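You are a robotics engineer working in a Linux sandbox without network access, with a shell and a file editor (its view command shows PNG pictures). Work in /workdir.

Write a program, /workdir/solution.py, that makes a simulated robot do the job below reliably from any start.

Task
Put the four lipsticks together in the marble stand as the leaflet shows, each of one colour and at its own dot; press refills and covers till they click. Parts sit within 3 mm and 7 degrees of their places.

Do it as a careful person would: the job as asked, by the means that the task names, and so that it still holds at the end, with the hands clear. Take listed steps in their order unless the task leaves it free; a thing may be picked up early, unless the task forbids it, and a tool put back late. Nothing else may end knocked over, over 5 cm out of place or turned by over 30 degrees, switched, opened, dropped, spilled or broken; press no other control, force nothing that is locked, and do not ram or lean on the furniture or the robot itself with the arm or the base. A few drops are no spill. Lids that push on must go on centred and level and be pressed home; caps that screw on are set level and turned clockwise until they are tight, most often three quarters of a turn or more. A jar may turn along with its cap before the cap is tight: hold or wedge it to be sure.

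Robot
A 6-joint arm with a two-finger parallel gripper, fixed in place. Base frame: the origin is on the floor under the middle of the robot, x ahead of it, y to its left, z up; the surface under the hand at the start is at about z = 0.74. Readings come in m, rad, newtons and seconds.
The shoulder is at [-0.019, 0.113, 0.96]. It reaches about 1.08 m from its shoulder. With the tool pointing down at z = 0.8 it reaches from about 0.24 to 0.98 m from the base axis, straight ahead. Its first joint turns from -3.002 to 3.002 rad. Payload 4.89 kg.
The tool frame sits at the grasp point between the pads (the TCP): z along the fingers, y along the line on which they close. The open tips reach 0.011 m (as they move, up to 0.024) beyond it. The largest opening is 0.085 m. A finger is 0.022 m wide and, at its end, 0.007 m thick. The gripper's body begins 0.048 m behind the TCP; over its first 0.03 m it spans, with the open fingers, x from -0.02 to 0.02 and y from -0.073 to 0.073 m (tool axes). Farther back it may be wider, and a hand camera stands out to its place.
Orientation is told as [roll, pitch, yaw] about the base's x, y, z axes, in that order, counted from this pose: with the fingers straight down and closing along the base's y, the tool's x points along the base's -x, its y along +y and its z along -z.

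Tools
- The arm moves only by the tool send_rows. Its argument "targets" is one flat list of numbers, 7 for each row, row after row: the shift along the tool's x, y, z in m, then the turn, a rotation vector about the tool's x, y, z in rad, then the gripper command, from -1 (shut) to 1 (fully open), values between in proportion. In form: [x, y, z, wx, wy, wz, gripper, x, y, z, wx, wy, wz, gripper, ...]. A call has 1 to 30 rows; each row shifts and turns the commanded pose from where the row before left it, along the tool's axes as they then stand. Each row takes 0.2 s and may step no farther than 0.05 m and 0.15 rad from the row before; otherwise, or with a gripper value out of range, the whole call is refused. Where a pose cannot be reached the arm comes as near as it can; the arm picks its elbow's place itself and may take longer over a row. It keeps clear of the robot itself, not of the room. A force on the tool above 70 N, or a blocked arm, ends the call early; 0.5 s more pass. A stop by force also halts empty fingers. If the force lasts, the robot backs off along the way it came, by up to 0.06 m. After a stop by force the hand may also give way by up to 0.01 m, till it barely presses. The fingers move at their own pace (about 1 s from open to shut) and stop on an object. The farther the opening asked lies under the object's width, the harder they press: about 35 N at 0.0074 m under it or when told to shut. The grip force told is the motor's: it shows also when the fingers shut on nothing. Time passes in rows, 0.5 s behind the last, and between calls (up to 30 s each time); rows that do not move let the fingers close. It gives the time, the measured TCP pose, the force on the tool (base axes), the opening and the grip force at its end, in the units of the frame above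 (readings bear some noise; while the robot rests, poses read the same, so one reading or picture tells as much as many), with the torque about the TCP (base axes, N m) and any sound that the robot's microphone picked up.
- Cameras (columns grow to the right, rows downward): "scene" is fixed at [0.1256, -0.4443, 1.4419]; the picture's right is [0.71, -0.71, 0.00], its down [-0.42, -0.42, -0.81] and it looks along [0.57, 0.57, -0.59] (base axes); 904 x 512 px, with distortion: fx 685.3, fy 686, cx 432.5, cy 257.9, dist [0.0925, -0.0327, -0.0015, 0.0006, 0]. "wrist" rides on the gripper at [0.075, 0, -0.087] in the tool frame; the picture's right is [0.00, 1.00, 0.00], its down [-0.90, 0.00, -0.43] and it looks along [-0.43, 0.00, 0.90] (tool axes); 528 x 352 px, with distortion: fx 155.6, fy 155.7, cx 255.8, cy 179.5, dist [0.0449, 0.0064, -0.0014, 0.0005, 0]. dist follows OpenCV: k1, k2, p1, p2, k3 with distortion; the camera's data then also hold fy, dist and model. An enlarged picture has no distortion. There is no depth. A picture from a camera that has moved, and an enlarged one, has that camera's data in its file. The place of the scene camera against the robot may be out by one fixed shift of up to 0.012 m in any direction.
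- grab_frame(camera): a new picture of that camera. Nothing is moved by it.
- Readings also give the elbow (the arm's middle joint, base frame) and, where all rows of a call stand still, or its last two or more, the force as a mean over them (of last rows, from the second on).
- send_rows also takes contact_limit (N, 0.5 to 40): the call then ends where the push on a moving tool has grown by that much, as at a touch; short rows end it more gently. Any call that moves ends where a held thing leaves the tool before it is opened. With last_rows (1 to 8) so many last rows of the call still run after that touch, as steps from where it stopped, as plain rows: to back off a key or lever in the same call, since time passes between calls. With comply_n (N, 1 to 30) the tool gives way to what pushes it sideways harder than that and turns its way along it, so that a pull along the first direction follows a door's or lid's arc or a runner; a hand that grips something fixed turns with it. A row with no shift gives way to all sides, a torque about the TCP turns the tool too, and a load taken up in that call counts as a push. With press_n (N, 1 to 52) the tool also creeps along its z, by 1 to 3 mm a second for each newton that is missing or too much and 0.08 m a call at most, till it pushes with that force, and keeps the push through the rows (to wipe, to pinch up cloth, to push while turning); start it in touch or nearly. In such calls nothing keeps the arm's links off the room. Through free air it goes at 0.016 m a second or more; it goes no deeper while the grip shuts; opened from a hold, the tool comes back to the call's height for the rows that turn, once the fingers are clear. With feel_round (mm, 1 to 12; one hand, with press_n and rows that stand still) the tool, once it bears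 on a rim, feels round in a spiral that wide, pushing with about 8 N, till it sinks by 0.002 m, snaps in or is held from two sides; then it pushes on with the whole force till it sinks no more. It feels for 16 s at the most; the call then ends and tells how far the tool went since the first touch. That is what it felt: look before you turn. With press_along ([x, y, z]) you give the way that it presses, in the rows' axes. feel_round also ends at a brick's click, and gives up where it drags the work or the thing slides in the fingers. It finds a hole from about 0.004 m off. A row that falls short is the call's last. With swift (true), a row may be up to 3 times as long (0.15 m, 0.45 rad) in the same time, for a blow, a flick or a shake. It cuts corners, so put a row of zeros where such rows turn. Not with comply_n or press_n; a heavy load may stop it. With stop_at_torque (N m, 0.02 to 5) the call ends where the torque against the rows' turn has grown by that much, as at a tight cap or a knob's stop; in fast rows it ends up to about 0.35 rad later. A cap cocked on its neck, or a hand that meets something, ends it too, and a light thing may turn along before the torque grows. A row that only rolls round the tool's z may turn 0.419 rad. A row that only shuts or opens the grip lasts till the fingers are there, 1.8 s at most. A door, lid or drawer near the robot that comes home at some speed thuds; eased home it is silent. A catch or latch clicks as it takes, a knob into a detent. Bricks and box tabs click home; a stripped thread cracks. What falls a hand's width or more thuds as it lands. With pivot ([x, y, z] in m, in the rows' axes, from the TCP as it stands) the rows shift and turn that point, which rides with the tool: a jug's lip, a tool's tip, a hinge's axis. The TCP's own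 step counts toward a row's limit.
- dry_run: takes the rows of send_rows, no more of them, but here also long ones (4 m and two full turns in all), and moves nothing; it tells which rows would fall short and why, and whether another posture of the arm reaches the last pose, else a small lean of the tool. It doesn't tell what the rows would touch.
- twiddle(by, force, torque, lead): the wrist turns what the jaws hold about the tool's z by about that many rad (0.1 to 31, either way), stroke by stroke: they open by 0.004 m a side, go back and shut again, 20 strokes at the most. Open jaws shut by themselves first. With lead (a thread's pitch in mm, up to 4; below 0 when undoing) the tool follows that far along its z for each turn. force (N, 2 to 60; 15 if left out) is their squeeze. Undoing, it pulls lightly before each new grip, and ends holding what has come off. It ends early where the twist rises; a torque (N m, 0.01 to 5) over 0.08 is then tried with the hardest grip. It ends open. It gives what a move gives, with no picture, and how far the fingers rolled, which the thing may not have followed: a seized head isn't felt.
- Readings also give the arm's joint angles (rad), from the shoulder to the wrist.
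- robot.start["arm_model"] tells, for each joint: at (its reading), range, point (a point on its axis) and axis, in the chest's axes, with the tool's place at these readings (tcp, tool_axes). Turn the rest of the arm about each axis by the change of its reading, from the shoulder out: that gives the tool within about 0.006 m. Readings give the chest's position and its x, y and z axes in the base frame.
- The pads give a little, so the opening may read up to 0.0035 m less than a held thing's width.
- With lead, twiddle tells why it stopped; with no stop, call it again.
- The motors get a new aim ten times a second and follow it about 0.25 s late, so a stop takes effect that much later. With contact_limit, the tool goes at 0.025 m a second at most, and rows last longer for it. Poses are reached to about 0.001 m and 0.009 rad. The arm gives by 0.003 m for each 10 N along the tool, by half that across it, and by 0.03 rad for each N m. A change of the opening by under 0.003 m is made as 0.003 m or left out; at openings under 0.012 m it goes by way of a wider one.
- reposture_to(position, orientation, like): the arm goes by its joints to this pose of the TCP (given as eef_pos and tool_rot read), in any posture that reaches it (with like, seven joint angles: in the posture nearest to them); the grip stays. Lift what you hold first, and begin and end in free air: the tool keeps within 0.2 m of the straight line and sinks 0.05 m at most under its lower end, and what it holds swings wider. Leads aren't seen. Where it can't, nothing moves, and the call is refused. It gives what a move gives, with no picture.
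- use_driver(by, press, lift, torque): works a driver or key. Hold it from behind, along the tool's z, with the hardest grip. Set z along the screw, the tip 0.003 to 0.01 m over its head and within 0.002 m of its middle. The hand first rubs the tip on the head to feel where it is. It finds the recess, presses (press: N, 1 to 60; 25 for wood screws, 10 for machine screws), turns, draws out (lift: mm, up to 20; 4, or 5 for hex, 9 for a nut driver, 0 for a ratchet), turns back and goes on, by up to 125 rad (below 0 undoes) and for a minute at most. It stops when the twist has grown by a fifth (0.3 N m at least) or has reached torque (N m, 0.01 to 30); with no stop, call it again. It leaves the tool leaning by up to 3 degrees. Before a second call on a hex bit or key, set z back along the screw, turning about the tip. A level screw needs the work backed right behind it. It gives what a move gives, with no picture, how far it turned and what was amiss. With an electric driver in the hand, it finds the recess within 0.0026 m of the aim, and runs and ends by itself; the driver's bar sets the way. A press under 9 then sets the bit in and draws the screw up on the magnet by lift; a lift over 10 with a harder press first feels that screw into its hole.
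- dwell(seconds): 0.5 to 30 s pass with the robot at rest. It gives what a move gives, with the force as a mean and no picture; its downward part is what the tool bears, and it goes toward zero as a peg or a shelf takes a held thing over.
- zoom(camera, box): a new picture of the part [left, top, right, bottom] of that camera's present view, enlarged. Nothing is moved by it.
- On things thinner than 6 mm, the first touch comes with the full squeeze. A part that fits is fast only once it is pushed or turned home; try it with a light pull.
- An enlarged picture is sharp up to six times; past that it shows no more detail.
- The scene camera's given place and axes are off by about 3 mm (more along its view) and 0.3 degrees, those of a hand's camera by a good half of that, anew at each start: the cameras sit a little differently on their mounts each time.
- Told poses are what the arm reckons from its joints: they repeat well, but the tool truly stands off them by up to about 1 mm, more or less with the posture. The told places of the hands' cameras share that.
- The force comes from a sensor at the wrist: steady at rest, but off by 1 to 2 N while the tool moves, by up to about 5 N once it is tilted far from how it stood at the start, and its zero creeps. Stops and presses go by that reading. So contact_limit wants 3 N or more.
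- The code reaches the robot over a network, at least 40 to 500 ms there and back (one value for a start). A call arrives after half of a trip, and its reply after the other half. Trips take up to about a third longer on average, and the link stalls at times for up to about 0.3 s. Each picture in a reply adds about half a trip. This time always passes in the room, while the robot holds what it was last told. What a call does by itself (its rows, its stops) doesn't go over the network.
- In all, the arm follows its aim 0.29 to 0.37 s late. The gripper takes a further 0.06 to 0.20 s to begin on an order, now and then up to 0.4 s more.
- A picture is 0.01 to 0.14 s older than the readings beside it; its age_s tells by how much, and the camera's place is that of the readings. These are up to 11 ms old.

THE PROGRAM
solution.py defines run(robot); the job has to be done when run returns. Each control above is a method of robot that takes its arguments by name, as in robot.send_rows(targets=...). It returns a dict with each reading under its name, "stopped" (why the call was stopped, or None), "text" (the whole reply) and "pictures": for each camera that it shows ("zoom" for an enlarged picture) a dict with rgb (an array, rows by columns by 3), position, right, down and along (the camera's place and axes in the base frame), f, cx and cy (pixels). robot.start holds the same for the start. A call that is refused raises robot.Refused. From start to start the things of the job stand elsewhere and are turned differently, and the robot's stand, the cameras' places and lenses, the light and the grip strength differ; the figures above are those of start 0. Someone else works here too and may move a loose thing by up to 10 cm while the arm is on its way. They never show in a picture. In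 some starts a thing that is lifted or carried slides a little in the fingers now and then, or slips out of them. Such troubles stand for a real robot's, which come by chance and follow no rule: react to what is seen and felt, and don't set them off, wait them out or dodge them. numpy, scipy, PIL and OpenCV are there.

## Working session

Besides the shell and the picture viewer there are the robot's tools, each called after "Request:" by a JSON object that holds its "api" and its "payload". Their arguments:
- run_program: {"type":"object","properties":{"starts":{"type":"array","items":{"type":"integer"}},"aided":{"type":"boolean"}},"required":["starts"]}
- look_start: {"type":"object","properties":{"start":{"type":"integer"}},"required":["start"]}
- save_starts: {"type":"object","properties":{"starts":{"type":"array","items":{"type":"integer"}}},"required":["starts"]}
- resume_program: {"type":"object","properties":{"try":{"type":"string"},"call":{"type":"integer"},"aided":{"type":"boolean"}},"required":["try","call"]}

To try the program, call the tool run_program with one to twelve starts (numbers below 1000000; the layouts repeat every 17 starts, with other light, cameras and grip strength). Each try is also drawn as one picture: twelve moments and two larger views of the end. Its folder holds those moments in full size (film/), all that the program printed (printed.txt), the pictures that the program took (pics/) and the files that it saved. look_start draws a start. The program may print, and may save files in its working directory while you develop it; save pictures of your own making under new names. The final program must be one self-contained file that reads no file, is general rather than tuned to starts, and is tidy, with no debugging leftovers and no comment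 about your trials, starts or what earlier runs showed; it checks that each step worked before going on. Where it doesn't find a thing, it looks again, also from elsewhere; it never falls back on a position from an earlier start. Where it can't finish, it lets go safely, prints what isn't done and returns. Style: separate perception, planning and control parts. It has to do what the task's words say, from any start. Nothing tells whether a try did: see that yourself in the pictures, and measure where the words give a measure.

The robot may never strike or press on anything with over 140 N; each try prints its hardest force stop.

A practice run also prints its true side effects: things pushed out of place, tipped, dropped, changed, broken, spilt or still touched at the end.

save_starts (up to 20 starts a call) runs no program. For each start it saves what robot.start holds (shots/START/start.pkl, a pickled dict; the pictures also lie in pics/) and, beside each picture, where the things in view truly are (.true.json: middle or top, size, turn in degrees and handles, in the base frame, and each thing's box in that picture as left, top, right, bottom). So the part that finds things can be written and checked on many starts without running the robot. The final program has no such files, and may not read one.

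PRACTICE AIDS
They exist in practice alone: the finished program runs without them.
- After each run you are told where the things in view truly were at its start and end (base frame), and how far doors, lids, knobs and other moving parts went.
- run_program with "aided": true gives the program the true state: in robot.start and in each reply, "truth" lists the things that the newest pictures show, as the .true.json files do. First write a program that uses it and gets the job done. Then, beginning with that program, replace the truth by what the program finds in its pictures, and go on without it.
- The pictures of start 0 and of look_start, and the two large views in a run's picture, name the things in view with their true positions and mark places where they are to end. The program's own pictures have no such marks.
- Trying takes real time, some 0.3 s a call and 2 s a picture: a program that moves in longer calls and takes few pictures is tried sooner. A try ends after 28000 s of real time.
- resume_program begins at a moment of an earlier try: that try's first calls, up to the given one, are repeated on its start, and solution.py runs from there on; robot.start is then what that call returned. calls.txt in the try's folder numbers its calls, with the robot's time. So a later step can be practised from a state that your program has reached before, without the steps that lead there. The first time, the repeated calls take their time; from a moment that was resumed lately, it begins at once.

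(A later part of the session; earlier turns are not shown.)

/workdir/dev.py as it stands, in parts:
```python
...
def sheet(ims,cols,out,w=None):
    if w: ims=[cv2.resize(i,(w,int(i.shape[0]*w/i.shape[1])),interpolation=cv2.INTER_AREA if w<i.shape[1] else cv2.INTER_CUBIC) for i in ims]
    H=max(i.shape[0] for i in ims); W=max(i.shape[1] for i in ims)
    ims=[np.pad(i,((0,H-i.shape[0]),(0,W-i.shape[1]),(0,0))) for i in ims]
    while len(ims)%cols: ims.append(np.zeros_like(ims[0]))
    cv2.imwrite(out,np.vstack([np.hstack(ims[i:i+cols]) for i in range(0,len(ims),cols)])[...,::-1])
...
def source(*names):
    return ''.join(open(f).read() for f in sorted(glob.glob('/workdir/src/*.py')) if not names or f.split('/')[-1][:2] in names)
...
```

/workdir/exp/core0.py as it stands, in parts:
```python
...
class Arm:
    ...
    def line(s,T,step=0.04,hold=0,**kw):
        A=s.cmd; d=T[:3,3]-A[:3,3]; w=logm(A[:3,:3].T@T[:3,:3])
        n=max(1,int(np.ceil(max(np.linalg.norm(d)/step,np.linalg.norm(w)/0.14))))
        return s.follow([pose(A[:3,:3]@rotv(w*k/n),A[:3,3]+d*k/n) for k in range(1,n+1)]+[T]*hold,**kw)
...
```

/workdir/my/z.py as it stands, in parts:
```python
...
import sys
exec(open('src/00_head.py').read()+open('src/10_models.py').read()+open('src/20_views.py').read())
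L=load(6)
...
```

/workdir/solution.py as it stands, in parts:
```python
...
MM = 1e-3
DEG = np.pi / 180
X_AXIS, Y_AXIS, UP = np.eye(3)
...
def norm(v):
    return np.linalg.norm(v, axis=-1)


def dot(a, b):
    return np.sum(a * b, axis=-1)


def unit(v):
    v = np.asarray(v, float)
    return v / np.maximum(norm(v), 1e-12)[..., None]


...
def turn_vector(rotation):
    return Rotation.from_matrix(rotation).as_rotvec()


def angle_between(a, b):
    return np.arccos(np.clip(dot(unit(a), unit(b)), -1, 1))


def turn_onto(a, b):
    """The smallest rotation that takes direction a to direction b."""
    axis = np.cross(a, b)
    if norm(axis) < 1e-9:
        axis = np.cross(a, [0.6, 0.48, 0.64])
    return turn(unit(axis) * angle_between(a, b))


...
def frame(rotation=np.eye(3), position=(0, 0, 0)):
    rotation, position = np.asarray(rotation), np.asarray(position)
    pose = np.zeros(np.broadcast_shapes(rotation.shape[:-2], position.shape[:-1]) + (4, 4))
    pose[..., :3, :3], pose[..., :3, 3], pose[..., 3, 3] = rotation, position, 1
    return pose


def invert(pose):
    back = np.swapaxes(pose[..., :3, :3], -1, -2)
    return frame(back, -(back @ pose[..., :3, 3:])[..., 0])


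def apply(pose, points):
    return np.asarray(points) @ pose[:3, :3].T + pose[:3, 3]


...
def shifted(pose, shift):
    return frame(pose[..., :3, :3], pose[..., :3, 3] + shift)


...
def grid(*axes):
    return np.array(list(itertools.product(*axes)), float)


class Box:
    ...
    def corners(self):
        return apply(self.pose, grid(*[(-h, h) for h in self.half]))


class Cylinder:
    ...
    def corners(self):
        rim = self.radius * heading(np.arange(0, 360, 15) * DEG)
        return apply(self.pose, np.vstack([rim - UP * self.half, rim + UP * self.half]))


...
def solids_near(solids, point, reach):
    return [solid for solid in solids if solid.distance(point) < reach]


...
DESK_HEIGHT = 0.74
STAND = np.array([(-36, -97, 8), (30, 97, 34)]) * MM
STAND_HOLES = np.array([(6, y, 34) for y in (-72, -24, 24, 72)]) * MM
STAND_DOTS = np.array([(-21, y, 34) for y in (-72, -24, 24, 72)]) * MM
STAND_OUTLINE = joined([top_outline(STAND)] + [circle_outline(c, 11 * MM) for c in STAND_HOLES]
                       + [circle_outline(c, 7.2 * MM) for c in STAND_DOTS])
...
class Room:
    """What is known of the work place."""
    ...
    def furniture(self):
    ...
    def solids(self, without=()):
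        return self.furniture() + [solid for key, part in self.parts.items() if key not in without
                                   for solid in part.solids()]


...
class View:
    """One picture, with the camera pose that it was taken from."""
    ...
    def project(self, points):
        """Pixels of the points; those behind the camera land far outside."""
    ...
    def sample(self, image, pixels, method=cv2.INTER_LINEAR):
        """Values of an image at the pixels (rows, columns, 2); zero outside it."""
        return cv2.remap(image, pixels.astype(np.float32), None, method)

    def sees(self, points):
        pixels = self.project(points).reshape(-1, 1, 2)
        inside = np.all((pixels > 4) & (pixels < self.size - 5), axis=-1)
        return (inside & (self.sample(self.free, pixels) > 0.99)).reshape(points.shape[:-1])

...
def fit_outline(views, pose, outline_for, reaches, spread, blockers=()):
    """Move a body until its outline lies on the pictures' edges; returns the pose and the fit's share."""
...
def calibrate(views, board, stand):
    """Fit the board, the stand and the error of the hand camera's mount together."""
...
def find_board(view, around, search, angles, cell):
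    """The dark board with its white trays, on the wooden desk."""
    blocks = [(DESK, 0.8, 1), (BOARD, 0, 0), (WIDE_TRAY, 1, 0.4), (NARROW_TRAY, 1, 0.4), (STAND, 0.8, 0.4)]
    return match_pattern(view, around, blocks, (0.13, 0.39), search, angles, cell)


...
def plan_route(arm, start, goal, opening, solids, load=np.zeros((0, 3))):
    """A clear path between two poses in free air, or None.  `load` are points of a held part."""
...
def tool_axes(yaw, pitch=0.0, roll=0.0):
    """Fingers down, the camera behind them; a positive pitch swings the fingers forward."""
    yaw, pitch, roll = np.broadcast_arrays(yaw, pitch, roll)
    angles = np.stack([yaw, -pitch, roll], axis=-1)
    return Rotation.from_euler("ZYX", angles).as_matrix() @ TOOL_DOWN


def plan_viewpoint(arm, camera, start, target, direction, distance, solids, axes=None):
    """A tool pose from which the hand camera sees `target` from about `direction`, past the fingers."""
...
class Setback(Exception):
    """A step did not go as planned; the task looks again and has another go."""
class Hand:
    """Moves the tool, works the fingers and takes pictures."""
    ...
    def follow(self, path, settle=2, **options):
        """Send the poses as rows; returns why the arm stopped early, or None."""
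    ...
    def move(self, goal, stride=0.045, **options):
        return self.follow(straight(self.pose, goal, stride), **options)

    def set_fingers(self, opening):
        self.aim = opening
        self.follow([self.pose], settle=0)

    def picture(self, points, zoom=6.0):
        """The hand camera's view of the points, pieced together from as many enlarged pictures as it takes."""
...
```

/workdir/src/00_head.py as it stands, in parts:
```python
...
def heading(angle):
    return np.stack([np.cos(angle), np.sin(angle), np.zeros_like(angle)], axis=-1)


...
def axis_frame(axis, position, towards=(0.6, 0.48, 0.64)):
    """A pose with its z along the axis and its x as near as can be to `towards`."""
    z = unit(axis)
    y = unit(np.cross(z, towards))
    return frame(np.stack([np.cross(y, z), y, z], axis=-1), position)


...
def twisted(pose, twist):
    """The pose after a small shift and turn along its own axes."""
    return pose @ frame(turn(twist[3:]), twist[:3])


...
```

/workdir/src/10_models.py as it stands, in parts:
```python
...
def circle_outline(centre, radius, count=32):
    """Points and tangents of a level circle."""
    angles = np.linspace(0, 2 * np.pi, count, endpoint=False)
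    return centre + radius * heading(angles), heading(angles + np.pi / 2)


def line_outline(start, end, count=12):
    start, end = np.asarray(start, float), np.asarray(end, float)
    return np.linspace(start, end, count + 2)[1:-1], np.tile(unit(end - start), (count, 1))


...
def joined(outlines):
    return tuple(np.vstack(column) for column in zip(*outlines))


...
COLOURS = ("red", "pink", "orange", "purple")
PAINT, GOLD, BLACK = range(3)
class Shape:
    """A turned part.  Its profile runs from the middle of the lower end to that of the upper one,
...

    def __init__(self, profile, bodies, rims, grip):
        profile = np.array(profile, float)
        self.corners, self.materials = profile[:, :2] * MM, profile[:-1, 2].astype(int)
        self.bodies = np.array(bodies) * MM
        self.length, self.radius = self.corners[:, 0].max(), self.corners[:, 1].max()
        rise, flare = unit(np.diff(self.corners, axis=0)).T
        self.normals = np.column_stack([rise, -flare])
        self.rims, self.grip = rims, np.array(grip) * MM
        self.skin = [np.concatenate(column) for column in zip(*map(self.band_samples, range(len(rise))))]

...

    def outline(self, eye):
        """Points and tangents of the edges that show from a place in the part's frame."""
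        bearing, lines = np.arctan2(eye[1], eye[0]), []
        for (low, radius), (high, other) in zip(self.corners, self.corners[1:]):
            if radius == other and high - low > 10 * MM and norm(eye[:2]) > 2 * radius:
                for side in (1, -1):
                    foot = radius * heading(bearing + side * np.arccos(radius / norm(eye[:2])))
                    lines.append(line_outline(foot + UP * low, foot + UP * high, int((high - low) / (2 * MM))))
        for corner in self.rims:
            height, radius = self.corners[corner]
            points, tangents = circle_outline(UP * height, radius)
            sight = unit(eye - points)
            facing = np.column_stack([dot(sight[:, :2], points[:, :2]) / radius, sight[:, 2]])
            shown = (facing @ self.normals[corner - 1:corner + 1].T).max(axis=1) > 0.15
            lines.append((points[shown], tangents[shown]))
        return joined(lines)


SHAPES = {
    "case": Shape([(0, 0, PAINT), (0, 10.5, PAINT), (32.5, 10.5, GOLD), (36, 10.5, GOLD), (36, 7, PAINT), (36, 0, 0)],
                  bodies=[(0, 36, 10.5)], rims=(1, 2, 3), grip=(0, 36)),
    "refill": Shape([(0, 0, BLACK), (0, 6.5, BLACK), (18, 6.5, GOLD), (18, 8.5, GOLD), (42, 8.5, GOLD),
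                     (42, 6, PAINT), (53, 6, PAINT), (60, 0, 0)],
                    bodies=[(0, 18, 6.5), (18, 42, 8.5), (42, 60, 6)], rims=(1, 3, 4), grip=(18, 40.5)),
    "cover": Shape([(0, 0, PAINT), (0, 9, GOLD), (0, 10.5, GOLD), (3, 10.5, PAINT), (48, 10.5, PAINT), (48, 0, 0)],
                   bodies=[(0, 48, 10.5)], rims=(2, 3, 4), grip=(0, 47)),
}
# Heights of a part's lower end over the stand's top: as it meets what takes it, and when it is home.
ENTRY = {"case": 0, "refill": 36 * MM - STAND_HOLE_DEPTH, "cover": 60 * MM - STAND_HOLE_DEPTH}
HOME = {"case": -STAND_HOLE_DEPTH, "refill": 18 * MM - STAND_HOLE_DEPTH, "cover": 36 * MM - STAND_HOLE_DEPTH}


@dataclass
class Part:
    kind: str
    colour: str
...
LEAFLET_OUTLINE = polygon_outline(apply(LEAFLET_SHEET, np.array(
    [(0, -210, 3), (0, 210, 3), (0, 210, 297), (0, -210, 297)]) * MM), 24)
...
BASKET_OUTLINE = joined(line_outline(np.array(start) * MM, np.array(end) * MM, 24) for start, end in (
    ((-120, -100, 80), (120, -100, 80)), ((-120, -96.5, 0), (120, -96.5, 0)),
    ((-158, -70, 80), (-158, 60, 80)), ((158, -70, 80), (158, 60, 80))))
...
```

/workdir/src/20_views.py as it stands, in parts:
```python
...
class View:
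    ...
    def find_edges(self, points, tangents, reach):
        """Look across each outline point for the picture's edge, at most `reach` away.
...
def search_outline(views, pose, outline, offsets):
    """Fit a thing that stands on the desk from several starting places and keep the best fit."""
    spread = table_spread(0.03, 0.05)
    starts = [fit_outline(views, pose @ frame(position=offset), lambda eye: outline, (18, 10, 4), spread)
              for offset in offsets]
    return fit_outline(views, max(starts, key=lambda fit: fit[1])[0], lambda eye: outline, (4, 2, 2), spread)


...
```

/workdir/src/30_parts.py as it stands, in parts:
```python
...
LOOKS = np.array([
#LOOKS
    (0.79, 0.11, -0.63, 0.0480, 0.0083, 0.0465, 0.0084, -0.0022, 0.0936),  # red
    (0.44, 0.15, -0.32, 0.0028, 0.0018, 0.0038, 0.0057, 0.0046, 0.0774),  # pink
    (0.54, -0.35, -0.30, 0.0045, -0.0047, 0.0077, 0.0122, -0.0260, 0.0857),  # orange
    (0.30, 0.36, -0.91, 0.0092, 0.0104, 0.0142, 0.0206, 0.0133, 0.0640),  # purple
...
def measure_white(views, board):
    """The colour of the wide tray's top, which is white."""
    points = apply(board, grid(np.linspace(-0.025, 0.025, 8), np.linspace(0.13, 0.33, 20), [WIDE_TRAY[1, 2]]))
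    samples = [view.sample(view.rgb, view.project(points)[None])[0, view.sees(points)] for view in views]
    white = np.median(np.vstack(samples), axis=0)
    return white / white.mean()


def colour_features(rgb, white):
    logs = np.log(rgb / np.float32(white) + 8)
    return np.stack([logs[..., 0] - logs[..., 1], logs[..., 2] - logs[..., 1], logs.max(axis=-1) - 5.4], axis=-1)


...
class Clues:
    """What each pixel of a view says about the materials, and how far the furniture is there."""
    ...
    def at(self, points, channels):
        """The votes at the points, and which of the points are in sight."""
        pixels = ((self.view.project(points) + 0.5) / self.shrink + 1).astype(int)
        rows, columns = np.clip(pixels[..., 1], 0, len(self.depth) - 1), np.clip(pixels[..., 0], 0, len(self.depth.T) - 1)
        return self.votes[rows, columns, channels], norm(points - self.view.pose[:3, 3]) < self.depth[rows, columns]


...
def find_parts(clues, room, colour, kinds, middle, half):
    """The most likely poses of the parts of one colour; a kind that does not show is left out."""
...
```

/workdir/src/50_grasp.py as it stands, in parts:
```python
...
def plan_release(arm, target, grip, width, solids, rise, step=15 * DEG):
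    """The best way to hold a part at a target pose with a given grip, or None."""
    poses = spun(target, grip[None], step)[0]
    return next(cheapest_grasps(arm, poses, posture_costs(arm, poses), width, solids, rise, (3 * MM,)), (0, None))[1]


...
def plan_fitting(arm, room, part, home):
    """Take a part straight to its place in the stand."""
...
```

View /workdir/my/a.png

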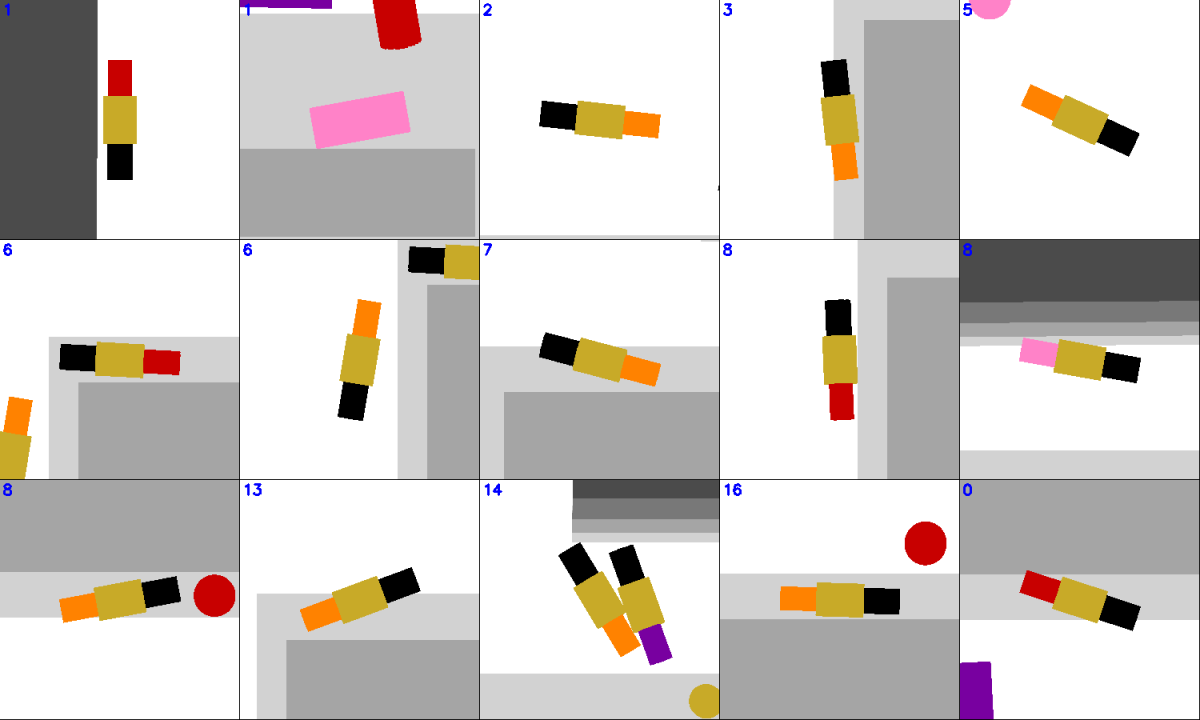

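```bash
cd /workdir && cat >> src/30_parts.py <<'E'


def read_dots(views, stand, white):
    """The hole in the stand for each colour, from the dots beside the holes."""
    patch = grid(*[np.linspace(-3 * MM, 3 * MM, 4)] * 2, [0])
    misfit = np.zeros((len(STAND_DOTS), len(COLOURS)))
    for index, centre in enumerate(STAND_DOTS):
        points = apply(stand, centre + patch)
        samples = [view.sample(view.rgb, view.project(points)[None])[0, view.sees(points)] for view in views]
        chroma = colour_features(np.median(np.vstack(samples), axis=0), white)[:2]
        misfit[index] = norm(LOOKS[:len(COLOURS), :2] - chroma) ** 2
    order = min(itertools.permutations(range(len(COLOURS))), key=lambda order: misfit[order, range(len(order))].sum())
    return dict(zip(COLOURS, order))


def trace_part(views, part, blockers, reaches=(2, 1.2, 0.8, 0.6), spread=(2 * MM, 2 * MM, 2 * MM, 0.08, 0.08, 1e-5)):
    """Sharpen a part's pose on its edges; returns the part and the share of its outline that was found."""
    pose, share = fit_outline(views, part.pose, part.shape.outline, reaches, np.array(spread),
                              solids_near(blockers, part.middle, 0.09))
    return part.at(pose), share


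def settled(room, part):
    """The part put exactly upright or level on the top that it rests on, if it nearly is."""
    shape, middle = part.shape, part.middle
    if abs(part.axis[2]) > np.cos(10 * DEG):
        holes = room.holes()
        hole = holes[norm((holes - middle)[:, :2]).argmin()]
        floor = hole[2] if norm((hole - middle)[:2]) < 3 * MM else room.floor(middle[None])[0]
        axis, height = UP * np.sign(part.axis[2]), floor + shape.length / 2
    else:
        axis, height = unit(part.axis * (1, 1, 0)), room.floor(middle[None])[0] + shape.radius
    if angle_between(axis, part.axis) > 5 * DEG or abs(height - middle[2]) > 2 * MM:
        return part
    return part.at(axis_frame(axis, (*middle[:2], height) - axis * shape.length / 2))


def between_pads(part, tool):
    """The part squared up between the pads, its y along the line on which they close."""
    across = tool[:3, 1]
    axis = unit(part.axis - across * dot(part.axis, across))
    middle = part.middle - across * dot(part.middle - tool[:3, 3], across)
    return part.at(axis_frame(axis, middle - axis * part.shape.length / 2, np.cross(across, axis)))


def trace_held(view, part):
    spread = (3 * MM, 0.3 * MM, 3 * MM, 0.01, 0.1, 1e-5)
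    return trace_part([view], between_pads(part, view.tool), [], (3, 2, 1.2, 0.8, 0.5, 0.4), spread)
E
cat > src/70_task.py <<'E'


# ============================================================================ task

class Job:
    def __init__(self, robot):
        self.hand = Hand(robot)
        self.arm = self.hand.arm
        self.room = None
        self.white = np.ones(3)
        self.holes = {}
        self.held = None

    def in_hand(self):
        return self.held.at(self.hand.pose @ self.held.pose)

    def go(self, goal, without=()):
        load = self.held.corners()[::4] if self.held else np.zeros((0, 3))
        path = plan_route(self.arm, self.hand.pose, goal, self.hand.aim if not self.held else self.hand.opening,
                          self.room.solids(without), load)
        if path is None:
            raise Setback("no clear way")
        if self.hand.follow(path):
            raise Setback(self.hand.reply["stopped"])

    def visit(self, target, direction, distance, axes=None):
        board = self.room.board
        goal = plan_viewpoint(self.arm, self.hand.camera, self.hand.pose, target, board[:3, :3] @ unit(direction),
                              distance, self.room.solids(), None if axes is None else board[:3, :3] @ axes)
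        if goal is None:
            raise Setback("no place to look from")
        self.go(goal)

    def patch(self, x, y, half_x, half_y):
        return apply(self.room.board, grid((x - half_x, x, x + half_x), (y - half_y, y, y + half_y), (0, 0.03)))

    def find_workplace(self):
        hand = self.hand
        scene = View(hand.robot.start["pictures"]["scene"])
        board, _ = find_board(scene, frame(position=(0.2, 0, DESK_HEIGHT)), 0.85, np.arange(-180, 180, 5) * DEG, 12 * MM)
        self.room = room = Room.around(find_board(scene, board, 0.03, np.arange(-5, 5.1, 1) * DEG, 4 * MM)[0])
        self.visit(apply(room.board, (-0.04, 0, 0)), -UP, 0.38, tool_axes(0, 15 * DEG))
        wide = hand.picture(self.patch(0, 0, 0.15, 0.42), 1.3)
        self.room = room = Room.around(find_board(wide, room.board, 0.04, np.arange(-4, 4.1, 0.5) * DEG, 3 * MM)[0])
        views = [hand.picture(self.patch(0, 0, 0.05, 0.16), 4)]
        for direction, axes in (((0, 0.4, -1), tool_axes(70 * DEG)), ((1.2, 0, -1), tool_axes(0, 45 * DEG)),
                                ((0, -0.4, -1), tool_axes(-70 * DEG))):
            self.visit(apply(room.board, UP * STAND[1, 2]), direction, 0.22, axes)
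            views.append(hand.picture(self.patch(0, 0, 0.05, 0.16), 3))
        room.board, room.stand, hand.mount, share = calibrate(views, room.board, room.stand)
        self.white = measure_white(views, room.board)
        self.holes = read_dots(views, room.stand, self.white)
        print("calibration", room.board[:3, 3].round(4), (hand.mount[:3, 3] * 1e3).round(1), round(share, 3), self.holes)

    def survey(self):
        room, views = self.room, []
        for index, y in enumerate(np.linspace(-0.36, 0.36, 5)):
            if index % 2:
                self.visit(apply(room.board, (0, y, 0)), -UP, 0.36, tool_axes(0))
            else:
                self.visit(apply(room.board, (-0.04, y, 0)), (0.7, 0, -1), 0.36, tool_axes(0, 30 * DEG))
            low, high = max(y - 0.33, -0.55), min(y + 0.33, 0.55)
            views.append(self.hand.picture(self.patch(-0.02, (low + high) / 2, 0.24, (high - low) / 2), 3))
            if index == 2:
                leaflet = self.hand.picture(self.patch(0.25, 0, 0.12, 0.25), 2)
        room.leaflet, _ = search_outline(views + [leaflet], room.leaflet, LEAFLET_OUTLINE, grid([0], np.arange(-0.15, 0.16, 0.03), [0]))
        room.basket, _ = search_outline(views, room.basket, BASKET_OUTLINE, grid(*[(-0.03, 0, 0.03)] * 2, [0]))
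        clues = [Clues(view, self.white, room.furniture()) for view in views]
        for colour in COLOURS:
            for found in find_parts(clues, room, colour, list(SHAPES), room.board[:3, 3], (0.3, 0.6)):
                room.parts[found.part.kind, colour] = settled(room, found.part)

    def home(self, kind, colour):
        return self.room.stand @ frame(position=STAND_HOLES[self.holes[colour]] + UP * HOME[kind])
E
cat > exp/e5.py <<'E'

import pickle,time
LOG={'views':[]}
def keep(v,tag,**k):
    LOG['views'].append(dict(pic=dict(rgb=np.uint8(np.round(v.rgb)),covered=v.free>0.5,f=v.focal,cx=v.centre[0]+.5,cy=v.centre[1]+.5,position=v.pose[:3,3],right=v.pose[:3,0],down=v.pose[:3,1],along=v.pose[:3,2]),tool=v.tool,tag=tag,**k)); return v
def diff(a,b):
    e=invert(a)@b; return f"{(e[:3,3]*1e3).round(2)} {(turn_vector(turn_onto(UP,e[:3,2]))/DEG).round(1)[:2]}"
def around(part,m=0.008): return (part.corners()[::6,None]+grid(*[(-m,m)]*3)).reshape(-1,3)
def do(job,kind,colour):
    hand,room=job.hand,job.room; key=kind,colour; part=room.parts[key]
    home=job.home(kind,colour)
    plan=plan_fitting(job.arm,room,part,home)
    if plan is None: print(key,'no plan'); return
    job.visit(part.middle,(0.2,0.3,-1),0.2)
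    v1=hand.picture(around(part))
    hand.set_fingers(plan.pick.opening)
    job.go(plan.pick.above)
    v2=hand.picture(around(part))
    new,share=trace_part([v1,v2],part,room.solids([key]))
    keep(v1,'pick',key=key,pose=new.pose); keep(v2,'pick',key=key,pose=new.pose)
    s=settled(room,new)
    print(key,'look',diff(part.pose,new.pose),round(share,2),'settle',diff(new.pose,s.pose))
    room.parts[key]=part=s
    plan=plan_fitting(job.arm,room,part,home); g=invert(part.pose)@plan.pick.pose
    print('  grip',round(np.arccos(-g[2,2])/DEG),'B' if g[2,0]>.01 else 'A',round(plan.cost,1))
    job.go(plan.pick.above)
    st=hand.move(plan.pick.pose,contact_limit=8); print('  down',st,diff(plan.pick.pose,hand.pose),hand.force)
    hand.set_fingers(0); print('  shut',hand.opening,hand.reply['gripper_force'],hand.force,diff(plan.pick.pose,hand.pose))
    del room.parts[key]
    job.held=between_pads(part,hand.pose); job.held=job.held.at(invert(hand.pose)@job.held.pose)
    hand.move(shifted(hand.pose,UP*0.05),stride=0.02)
    def measure(tag):
        v=hand.picture(around(job.in_hand())); p,share=trace_held(v,job.in_hand()); keep(v,'held',key=key,pose=p.pose)
        print('  held',tag,diff(between_pads(job.in_hand(),hand.pose).pose,p.pose),round(share,2),hand.opening)
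        job.held=p.at(invert(hand.pose)@p.pose)
    measure('lift')
    rel=plan_release(job.arm,home,invert(job.held.pose),plan.pick.width,room.solids([(k,colour) for k in SHAPES]),0.06)
    travel=ENTRY[kind]-HOME[kind]
    job.go(shifted(rel.pose,UP*(travel+0.02)))
    measure('hover')
    v=hand.picture(apply(room.stand,grid((-.036,.03),(-.097,.097),[.034])),3)
    stand,share=fit_outline([v],room.stand,lambda e:STAND_OUTLINE,(2,1.2,.8,.5),np.array([1e-3]*3+[.001]*3),[x for p in list(room.parts.values())+[job.in_hand()] for x in p.solids()])
    keep(v,'stand',key=key,pose=stand)
    print('  stand',diff(room.stand,stand),round(share,2))
    goal=stand@invert(room.stand)@rel.pose
    for i in range(2):
        hand.move(shifted(goal,UP*(travel+0.004)),stride=0.01); print('  over',diff(shifted(goal,UP*(travel+0.004))@job.held.pose,job.in_hand().pose),hand.force)
    top=stand[2,3]+STAND[1,2]; f0=hand.force
    def state(t): print('  ',t,'z',round((job.in_hand().pose[2,3]-top)*1e3,1),'xy',((job.in_hand().pose-goal@job.held.pose)[:2,3]*1e3).round(1),'F',(hand.force-f0).round(1),hand.reply['stopped'],hand.opening,[hand.reply[k] for k in hand.reply if 'sound' in k])
    hand.move(shifted(goal,-UP*0.003),stride=0.002,contact_limit=5); state('insert')
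    if key==('case','red'): print(hand.reply['text'])
    down=(hand.pose[:3,:3].T@-UP).tolist()
    for n in ((6,12) if kind=='case' else (6,12,18,24,30)):
        hand.follow([hand.pose],settle=5,press_n=n,press_along=down); state(f'press {n}')
        if 'click' in hand.reply['text'].lower(): print(hand.reply['text']); break
    measure('end')
    room.parts[key]=part.at(home)
    hand.set_fingers(plan.pick.width+0.007); state('open')
    hand.move(shifted(hand.pose,UP*0.06),stride=0.02); job.held=None
def run(robot):
    np.set_printoptions(suppress=True)
    job=Job(robot); job.find_workplace(); job.survey()
    try:
        for kind in SHAPES:
            for colour in ('red','pink'): do(job,kind,colour)
    finally:
        LOG.update(board=job.room.board,stand=job.room.stand,white=job.white); pickle.dump(LOG,open('log.pkl','wb'))
E
cat src/*.py exp/e5.py > solution.py
```

```text
(no output)
```

Request:
{"api": "run_program", "payload": {"starts": [9]}}

```text
start 9: the program crashed; ended at 92 s after 70 calls; force stops 0; side effects: ls case red is still touched; picture: runs/010_start9/film.png
truly, at the start (base frame, m): lipstick case middle [0.714, 0.58, 0.766], turned -88.0 degrees; lipstick case middle [0.544, 0.585, 0.766], turned 175.0 degrees; lipstick case middle [0.556, 0.297, 0.766], turned 26.0 degrees; lipstick case middle [0.54, 0.371, 0.766], turned 14.0 degrees; lipstick refill middle [0.67, 0.521, 0.781], turned -90.0 degrees; lipstick cover middle [0.537, 0.15, 0.758], turned 96.0 degrees; lipstick refill middle [0.753, 0.217, 0.749], turned 35.0 degrees; lipstick cover middle [0.702, 0.031, 0.758], turned -111.0 degrees; lipstick refill middle [0.789, 0.506, 0.749], turned -9.0 degrees; lipstick cover middle [0.608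, -0.187, 0.751], turned 90.0 degrees; lipstick refill middle [0.746, 0.163, 0.749], turned 159.0 degrees; lipstick cover middle [0.5, 0.05, 0.751], turned 66.0 degrees; lipstick stand middle [0.622, 0.265, 0.761], turned -90.0 degrees; lipstick work board middle [0.625, 0.265, 0.75], turned -90.0 degrees
truly, at the end (base frame, m): lipstick case middle [0.714, 0.579, 0.816], turned -89.0 degrees; lipstick case middle [0.544, 0.585, 0.766], turned 175.0 degrees; lipstick case middle [0.556, 0.297, 0.766], turned 26.0 degrees; lipstick case middle [0.54, 0.371, 0.766], turned 14.0 degrees; lipstick refill middle [0.67, 0.521, 0.781], turned -90.0 degrees; lipstick cover middle [0.537, 0.15, 0.758], turned 96.0 degrees; lipstick refill middle [0.753, 0.217, 0.749], turned 35.0 degrees; lipstick cover middle [0.702, 0.031, 0.758], turned -111.0 degrees; lipstick refill middle [0.789, 0.506, 0.749], turned -9.0 degrees; lipstick cover middle [0.608, -0.187, 0.751], turned 90.0 degrees; lipstick refill middle [0.746, 0.163, 0.749], turned 159.0 degrees; lipstick cover middle [0.5, 0.05, 0.751], turned 66.0 degrees; washing basket middle [0.625, 0.814, 0.78], turned -90.0 degrees; pink pyjama shorts middle [0.621, 0.834, 0.781], its own corners (two of the hem, then the upper outer ends) [[0.577, 0.849, 0.745], [0.585, 0.738, 0.746], [0.698, 0.734, 0.745], [0.72, 0.863, 0.747]], the middle of its top edge [0.649, 0.768, 0.745], 17% lying open; lipstick work board middle [0.625, 0.265, 0.75], turned -90.0 degrees; lipstick stand middle [0.622, 0.265, 0.761], turned -90.0 degrees
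calibration [0.6261 0.2641 0.7383] [-1.9 -1.7 -0.5] 0.989 {'red': 3, 'pink': 2, 'orange': 1, 'purple': 0}
('case', 'red') look [-0.14 -0.81 -0.54] [-0.3  0.2] 0.88 settle [0.06 0.08 0.54] [ 0.3 -0.2]
  grip 45 A 0.7
  down None [ 0.49 -0.64  0.25] [ 0.1 -0.2] [ 0.05  0.26 -0.68]
  shut 0.0205 23.7 [-0.13  0.38  0.03] [ 0.21 -0.64 -0.03] [ 0. -0.]
  held lift [ 1.16 -0.56  1.82] [-0.1 -4.6] 0.8 0.0205
Traceback (most recent call last):
  File "solution.py", line 1363, in run
    for colour in ('red','pink'): do(job,kind,colour)
                                  ~~^^^^^^^^^^^^^^^^^
  File "solution.py", line 1337, in do
    job.go(shifted(rel.pose,UP*(travel+0.02)))
                   ^^^^^^^^
AttributeError: 'NoneType' object has no attribute 'pose'
```

```bash
cd /workdir && cat >> dev.py <<'E'
def overlay(G,d,pose=None,scale=1):
    v=G['View'](d['pic']); pose=d['pose'] if pose is None else pose
    o=G['STAND_OUTLINE'] if d['tag']=='stand' else G['SHAPES'][d['key'][0]].outline(G['apply'](G['invert'](pose),v.pose[:3,3]))
    P=G['apply'](pose,o[0]); px=v.project(P); lo=np.maximum(px.min(0)-25,0).astype(int); hi=(px.max(0)+25).astype(int)
    im=cv2.resize(np.uint8(v.rgb)[lo[1]:hi[1],lo[0]:hi[0]],None,fx=scale,fy=scale,interpolation=cv2.INTER_CUBIC)
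    for p,s in zip((px-lo+.5)*scale-.5,v.sees(P)): cv2.circle(im,tuple(int(round(x*16)) for x in p),16,(0,255,0) if s else (0,0,255),-1,cv2.LINE_AA,4)
    return im
E
cat > my/v.py <<'E'
from dev import *
exec(source('00','10','20','30'))
L=load(int(sys.argv[1])); idx=eval(sys.argv[2]); sc=float(sys.argv[3])
sheet([overlay(globals(),L['views'][i],scale=sc) for i in idx],int(sys.argv[4]),'my/a.png')
E
./py my/v.py 10 "[0,1,2]" 2 3
```

```text
(no output)
```

View /workdir/my/a.png

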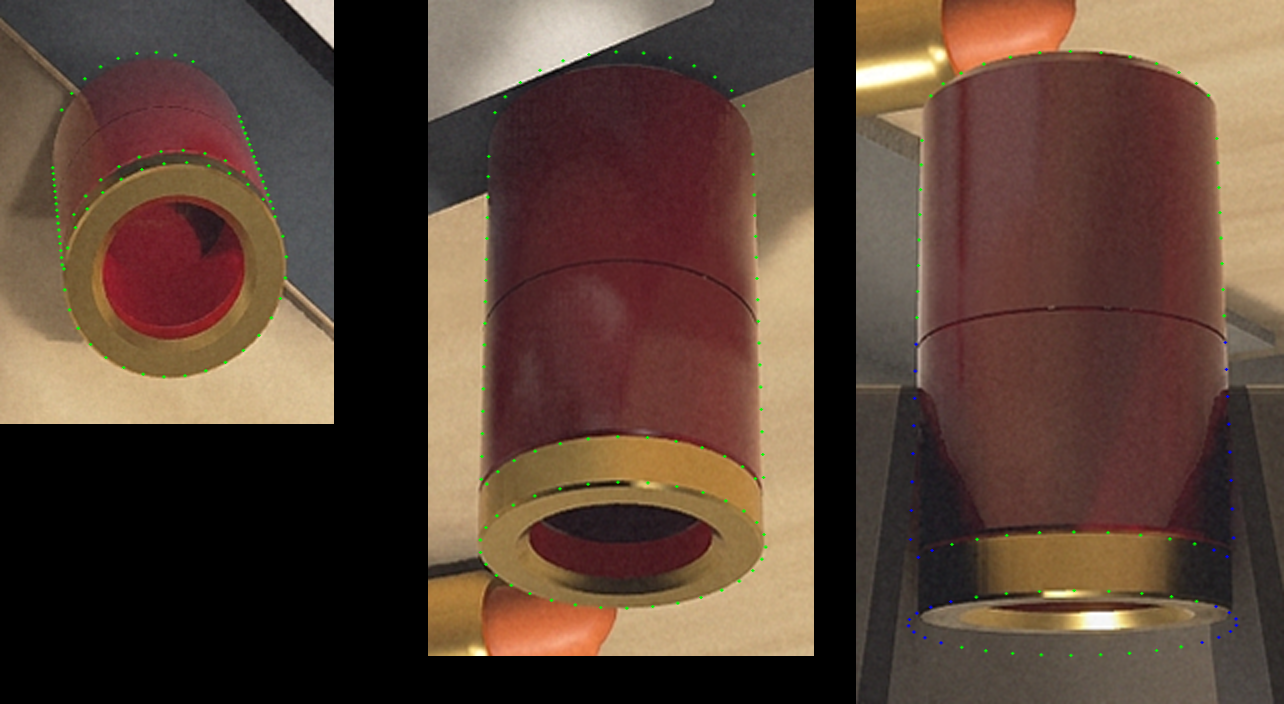

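```bash
cd /workdir && python3 - <<'E'
s=open('exp/e5.py').read()
open('exp/util.py','w').write(s[:s.index('def do(')])
open('exp/e5.py','w').write(s[s.index('def do('):])
E
cat > exp/e6.py <<'E'
def run(robot):
    job=Job(robot); job.find_workplace(); job.survey(); hand=job.hand
    for key in (('case','red'),('refill','red'),('cover','red'),('case','orange')):
        p=job.room.parts[key]; a=job.room.board[:3,:3].T@p.axis
        if abs(a[2])>.9: a=X_AXIS
        b=np.cross(UP,a)
        for d in (-UP,-UP+a*.9,-UP-a*.9,-UP+b*.8,-UP-b*.8):
            try: job.visit(p.middle,d,0.16)
            except Setback as e: continue
            keep(hand.picture(around(p,.004)),'pick',key=key,pose=p.pose)
    pickle.dump(LOG,open('log.pkl','wb'))
E
cat src/*.py exp/util.py exp/e6.py > solution.py
```

```text
(no output)
```

Request:
{"api": "run_program", "payload": {"starts": [15]}}

```text
start 15: the program ran to its end; ended at 147 s after 109 calls; force stops 0; side effects: none; picture: runs/011_start15/film.png
truly, at the start (base frame, m): lipstick case middle [0.499, 0.234, 0.75], turned -90.0 degrees; lipstick case middle [0.582, 0.613, 0.766], turned 22.0 degrees; lipstick case middle [0.541, 0.503, 0.766], turned -165.0 degrees; lipstick case middle [0.632, 0.648, 0.75], turned 1.0 degrees; lipstick refill middle [0.475, 0.37, 0.749], turned -161.0 degrees; lipstick cover middle [0.577, 0.016, 0.759], turned 95.0 degrees; lipstick refill middle [0.747, 0.265, 0.748], turned -53.0 degrees; lipstick cover middle [0.78, 0.005, 0.751], turned -178.0 degrees; lipstick refill middle [0.777, 0.528, 0.749], turned 24.0 degrees; lipstick cover middle [0.561, 0.074, 0.759], turned -5.0 degrees; lipstick refill middle [0.735, 0.331, 0.75], turned 57.0 degrees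; lipstick cover middle [0.522, 0.098, 0.755], turned -142.0 degrees
truly, at the end (base frame, m): lipstick case middle [0.499, 0.234, 0.75], turned -90.0 degrees; lipstick case middle [0.582, 0.613, 0.766], turned 22.0 degrees; lipstick case middle [0.541, 0.503, 0.766], turned -165.0 degrees; lipstick case middle [0.632, 0.648, 0.75], turned 1.0 degrees; lipstick refill middle [0.475, 0.37, 0.749], turned -161.0 degrees; lipstick cover middle [0.577, 0.016, 0.759], turned 95.0 degrees; lipstick refill middle [0.747, 0.265, 0.748], turned -53.0 degrees; lipstick cover middle [0.78, 0.005, 0.751], turned -178.0 degrees; lipstick refill middle [0.777, 0.528, 0.749], turned 24.0 degrees; lipstick cover middle [0.561, 0.074, 0.759], turned -5.0 degrees; lipstick refill middle [0.735, 0.331, 0.75], turned 57.0 degrees; lipstick cover middle [0.522, 0.098, 0.755], turned -142.0 degrees; lipstick work board middle [0.625, 0.265, 0.75], turned -90.0 degrees; washing basket middle [0.625, 0.814, 0.78], turned -90.0 degrees; pink pyjama shorts middle [0.621, 0.834, 0.781], its own corners (two of the hem, then the upper outer ends) [[0.577, 0.849, 0.745], [0.585, 0.738, 0.746], [0.698, 0.734, 0.745], [0.72, 0.863, 0.747]], the middle of its top edge [0.649, 0.768, 0.745], 17% lying open; lipstick stand middle [0.622, 0.265, 0.761], turned -90.0 degrees
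calibration [0.625  0.2647 0.7385] [ 0.6 -0.4 -1.3] 0.997 {'red': 3, 'pink': 2, 'orange': 1, 'purple': 0}
```

```bash
cd /workdir && cat > my/prof.py <<'E'
from dev import *
exec(source('00','10','20','30'))
L=load(11); ims=[]
for key in (('case','red'),('refill','red'),('cover','red')):
    ds=[d for d in L['views'] if d['key']==key]; vs=[View(d['pic']) for d in ds]
    p,sh=trace_part(vs,Part(*key,ds[0]['pose']),[]); 
    row=[]
    for v in vs[:3]:
        T=axis_frame(p.axis,p.pose[:3,3],v.pose[:3,3]-p.middle)
        zs=np.arange(-7,p.shape.length/MM+7,1/9); ys=np.arange(-13,13,1/9)
        P=apply(T,np.dstack([np.zeros((len(ys),len(zs))),*np.meshgrid(ys,zs,indexing='ij')])*MM)
        im=np.uint8(np.clip(v.sample(v.rgb,v.project(P),cv2.INTER_CUBIC)*1.15,0,255))
        for z in range(0,int(p.shape.length/MM)+1,2): cv2.line(im,((z+7)*9,0),((z+7)*9,14 if z%10==0 else 6),(0,0,255),1)
        row.append(im)
    ims.append(np.vstack(row))
cv2.imwrite('my/a.png',np.hstack(ims)[...,::-1])
E
./py my/prof.py
```

```text
(no output)
```

View /workdir/my/a.png

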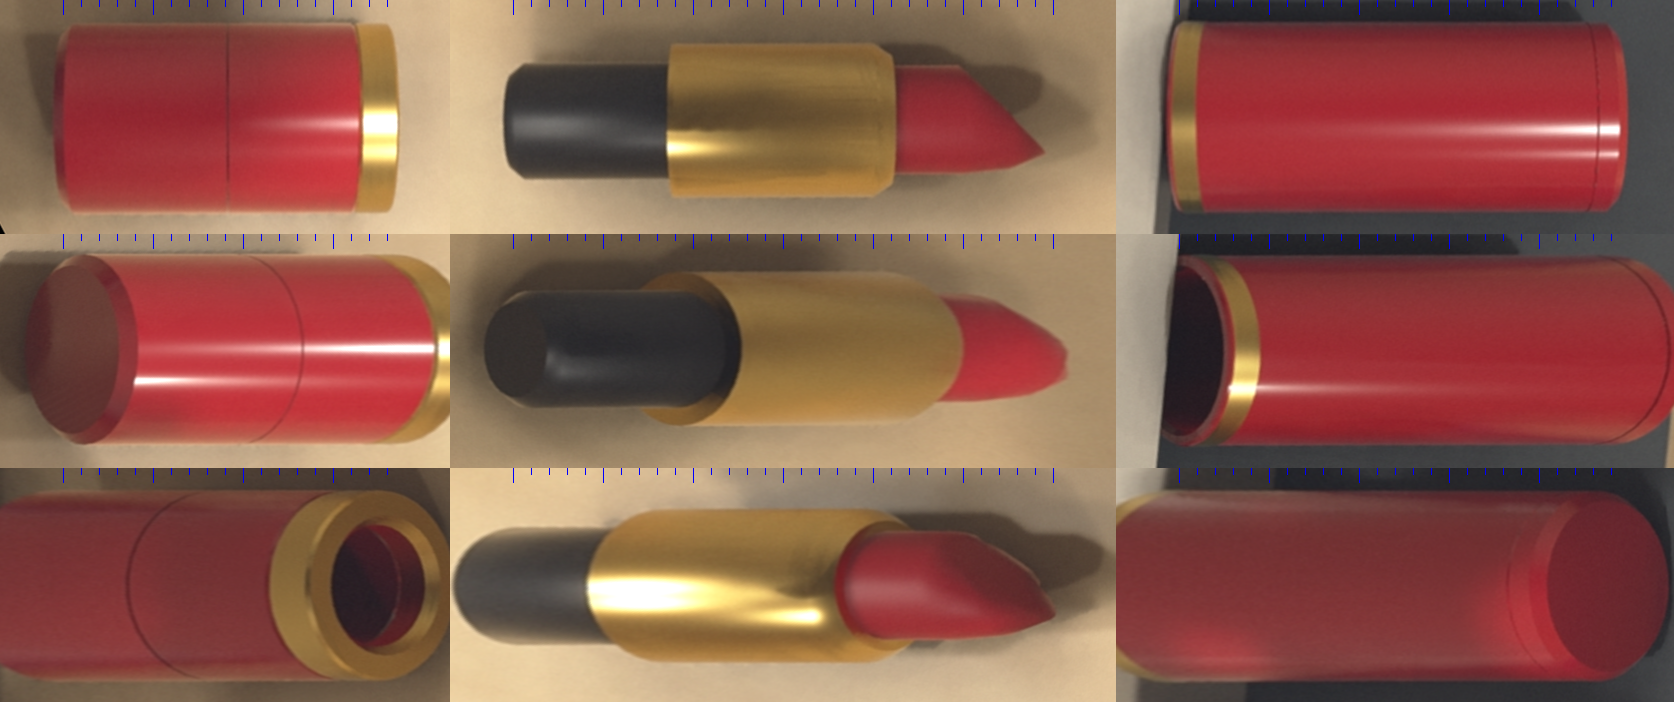

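```bash
cd /workdir && python3 - <<'E'
s=open('src/10_models.py').read()
a,b=s.index('    def outline(self, eye):'),s.index('# Heights of a part')
s=s[:a]+'''    def outline(self, eye):
        """Points and tangents of the edges that show from a place in the part's frame."""
        bearing, lines = np.arctan2(eye[1], eye[0]), []
        for (low, radius), (high, other) in zip(self.corners, self.corners[1:]):
            if radius == other and high - low > 10 * MM and norm(eye[:2]) > 2 * radius:
                for side in (1, -1):
                    foot = radius * heading(bearing + side * np.arccos(radius / norm(eye[:2])))
                    lines.append(line_outline(foot + UP * low, foot + UP * high, int((high - low) / (1.5 * MM))))
        for corner in self.rims + self.creases:
            height, radius = self.corners[corner]
            points, tangents = circle_outline(UP * height, radius, 40)
            sight = unit(eye - points)
            facing = np.column_stack([dot(sight[:, :2], points[:, :2]) / radius, sight[:, 2]])
            facing = facing @ self.normals[corner - 1:corner + 1].T
            shown = (facing.max(axis=1) > 0.1) & ((corner in self.creases) | (facing.min(axis=1) < 0))
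            lines.append((points[shown], tangents[shown]))
        points, tangents = joined(lines)
        sights = points[:, None] + unit(eye - points)[:, None] * np.arange(2, 50, 2)[:, None] * MM
        girth = np.interp(sights[..., 2], *self.corners.T, left=0, right=0)
        shown = (norm(sights[..., :2]) > girth - 0.3 * MM).all(axis=1)
        return points[shown], tangents[shown]


SHAPES = {
    "case": Shape([(0, 0, PAINT), (0, 9.3, PAINT), (1.2, 10.5, PAINT), (32.3, 10.5, GOLD), (35.7, 10.5, GOLD),
                   (36, 10.2, GOLD), (36, 7, PAINT), (36, 0, 0)],
                  bodies=[(0, 36, 10.5)], rims=(1, 2, 4, 5), creases=(3,), grip=(1, 36)),
    "refill": Shape([(0, 0, BLACK), (0, 5, BLACK), (1.5, 6.4, BLACK), (18, 6.4, GOLD), (18, 8.5, GOLD), (40.5, 8.5, GOLD),
                     (42, 7, GOLD), (42, 6, PAINT), (51, 6, PAINT), (60, 0, 0)],
                    bodies=[(0, 18, 6.5), (18, 42, 8.5), (42, 60, 6)], rims=(1, 2, 4, 5, 6), creases=(), grip=(18, 40.5)),
    "cover": Shape([(0, 0, PAINT), (0, 10.2, PAINT), (0.5, 10.5, GOLD), (3, 10.5, PAINT), (47, 10.5, PAINT),
                    (48, 9.5, PAINT), (48, 0, 0)],
                   bodies=[(0, 48, 10.5)], rims=(1, 4, 5), creases=(2, 3), grip=(0, 47)),
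}
'''+s[b:]
s=s.replace("bodies, rims, grip):","bodies, rims, creases, grip):").replace("self.rims, self.grip = rims, np","self.rims, self.creases, self.grip = rims, creases, np")
s=s.replace('''        self.skin = [np.concatenate(column) for column in zip(*map(self.band_samples, range(len(rise))))]''','''        broad = np.nonzero(norm(np.diff(self.corners, axis=0)) > 1.9 * MM)[0]
        self.skin = [np.concatenate(column) for column in zip(*map(self.band_samples, broad))]''')
open('src/10_models.py','w').write(s)
E
cat > my/dims.py <<'E'
from dev import *
exec(source('00','10','20','30'))
np.set_printoptions(precision=2,suppress=True,linewidth=200)
L=load(11)
for key in (('case','red'),('case','orange'),('refill','red'),('cover','red')):
    ds=[d for d in L['views'] if d['key']==key]; vs=[View(d['pic']) for d in ds]
    p,sh=trace_part(vs,Part(*key,ds[0]['pose']),[],(2,1.2,.8,.6,.5)); S=p.shape; C0=S.corners.copy(); n=len(C0)
    sides=[i for i in range(n-1) if C0[i,1]==C0[i+1,1] and C0[i+1,0]-C0[i,0]>.01]
    nv=len(vs); N=6+2*n+len(sides)+3*nv; x=np.zeros(N); pose=p.pose
    for it in range(6):
        A=[];b=[];W=[]
        for k,v in enumerate(vs):
            pts,tan=S.outline(apply(invert(pose),v.pose[:3,3])); rad=unit(pts*(1,1,0))
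            J=np.zeros((len(pts),3,N)); isl=np.abs(tan[:,2])>.5
            for j,(q,l) in enumerate(zip(pts,isl)):
                if l: i=[m for m,i in enumerate(sides) if C0[i,0]<q[2]<C0[i+1,0]][0]; J[j,:,6+2*n+i]=rad[j]
                else: i=norm(C0-(q[2],norm(q[:2]))).argmin(); J[j,:,6+2*i]=UP; J[j,:,7+2*i]=rad[j]
            J[:,:,N-3*nv+3*k:N-3*nv+3*k+3]=np.eye(3)
            q=pts+J@x; P=apply(pose,q); ok=v.sees(P)
            ac,miss,w,px=v.find_edges(P,tan@pose[:3,:3].T,.45e-3); al=ac@pose[:3,:3]
            row=np.einsum('ni,nij->nj',al,J); row[:,:3]=al; row[:,3:6]=np.cross(q,al)
            A.append(row[ok]); b.append(miss[ok]); W.append(w[ok])
        A,b,W=map(np.concatenate,(A,b,W)); pr=1/np.array([.01]*3+[.1,.1,1e-6]+[.3e-3]*(2*n+len(sides))+[.15e-3]*3*nv)**2; st=np.zeros(N)
        for _ in range(5):
            t=W/(.06e-3)**2/(1+((b-A@st)/.06e-3)**2); H=A.T@(A*t[:,None])+np.diag(pr); st=np.linalg.solve(H,A.T@(t*b)-pr*x)
        pose=twisted(pose,st[:6]); x[6:]+=st[6:]
    sd=np.sqrt(np.diag(np.linalg.inv(H)))*1e3
    print(key,len(vs),'res',np.median(np.abs(b-A@st))*1e3,'sides',(C0[sides,1]+x[6+2*n:6+2*n+len(sides)])*1e3)
    print('  ',' '.join(f"{i}:{(C0[i]+x[6+2*i:8+2*i])*1e3}±{sd[7+2*i]:.2f}" for i in S.rims+S.creases))
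    print('   cam',x[-3*nv:]*1e3, 'z',(pose[2,3]+pose[2,2]*S.length/2)*1e3-738.5)
E
./py my/dims.py
```

```text
('case', 'red') 5 res 0.027975177779492592 sides [10.47]
   1:[0.01 9.31]±0.09 2:[ 1.2  10.45]±0.05 4:[35.7 10.5]±0.04 5:[36.   10.25]±0.07 3:[32.29 10.45]±0.03
   cam [-0.11  0.03 -0.01 -0.13 -0.3   0.18  0.22 -0.16  0.17 -0.13  0.34 -0.35  0.15  0.09  0.01] z 10.529918227493226
('case', 'orange') 5 res 0.022065315561012985 sides [10.54]
   1:[0.  9.3]±0.30 2:[ 1.18 10.5 ]±0.03 4:[35.77 10.38]±0.02 5:[36.01 10.13]±0.21 3:[32.23 10.52]±0.04
   cam [ 0.03  0.15 -0.08  0.08 -0.06 -0.17 -0.3   0.03  0.12 -0.18 -0.09  0.12  0.37 -0.03 -0.  ] z 26.222753740270946
('refill', 'red') 5 res 0.018638036926402098 sides [6.48 8.5 ]
   1:[-0.    5.24]±0.07 2:[1.5  6.47]±0.03 4:[17.82  8.44]±0.03 5:[40.64  8.29]±0.05 6:[42.05  7.05]±0.13
   cam [-0.24  0.19 -0.09  0.34 -0.13 -0.11 -0.01  0.01 -0.16 -0.09  0.02 -0.01 -0.01 -0.1   0.37] z 8.756815224456545
('cover', 'red') 5 res 0.015804728511466606 sides [10.52]
   1:[-0.03 10.26]±0.05 4:[47.   10.54]±0.04 5:[48.04  9.5 ]±0.07 2:[ 0.45 10.61]±0.02 3:[ 3.04 10.61]±0.03
   cam [ 0.03 -0.07  0.17 -0.07 -0.11 -0.24  0.05  0.06  0.07 -0.22  0.03  0.03  0.21  0.1  -0.02] z 18.62569378771593
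```

```bash
cd /workdir && python3 - <<'E'
s=open('src/10_models.py').read()
s=s.replace('''(32.3, 10.5, GOLD), (35.7, 10.5, GOLD),
                   (36, 10.2, GOLD)''','''(32.25, 10.5, GOLD), (35.7, 10.5, GOLD),
                   (36, 10.2, GOLD)''')
s=s.replace("(0, 5, BLACK), (1.5, 6.4, BLACK), (18, 6.4, GOLD), (18, 8.5, GOLD), (40.5, 8.5, GOLD)","(0, 5.2, BLACK), (1.4, 6.5, BLACK), (18, 6.5, GOLD), (18, 8.5, GOLD), (40.4, 8.5, GOLD)")
s=s.replace('''(0, 10.2, PAINT), (0.5, 10.5, GOLD), (3, 10.5, PAINT), (47, 10.5, PAINT),
                    (48, 9.5, PAINT), (48, 0, 0)],
                   bodies=[(0, 48, 10.5)], rims=(1, 4, 5)''','''(0, 10.25, PAINT), (0.45, 10.6, GOLD), (3.05, 10.6, PAINT), (3.15, 10.5, PAINT),
                    (47, 10.5, PAINT), (48, 9.5, PAINT), (48, 0, 0)],
                   bodies=[(0, 48, 10.5)], rims=(1, 5, 6)''')
s=s.replace('''        self.length, self.radius = self.corners[:, 0].max(), self.corners[:, 1].max()''','''        self.length, self.radius = self.bodies[:, 1:].max(axis=0)''')
open('src/10_models.py','w').write(s)
s=open('exp/e5.py').read()
s=s.replace('''    travel=ENTRY''','''    if rel is None: print('  no release'); rel=plan.release
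    travel=ENTRY''')
s=s.replace('''    goal=stand@invert(room.stand)@rel.pose''','''    h=stand@invert(room.stand)@home
    goal=axis_frame(UP,h[:3,3],job.in_hand().pose[:3,0])@invert(job.held.pose)''')
open('exp/e5.py','w').write(s)
E
cat src/*.py exp/util.py exp/e5.py > solution.py
```

```text
(no output)
```

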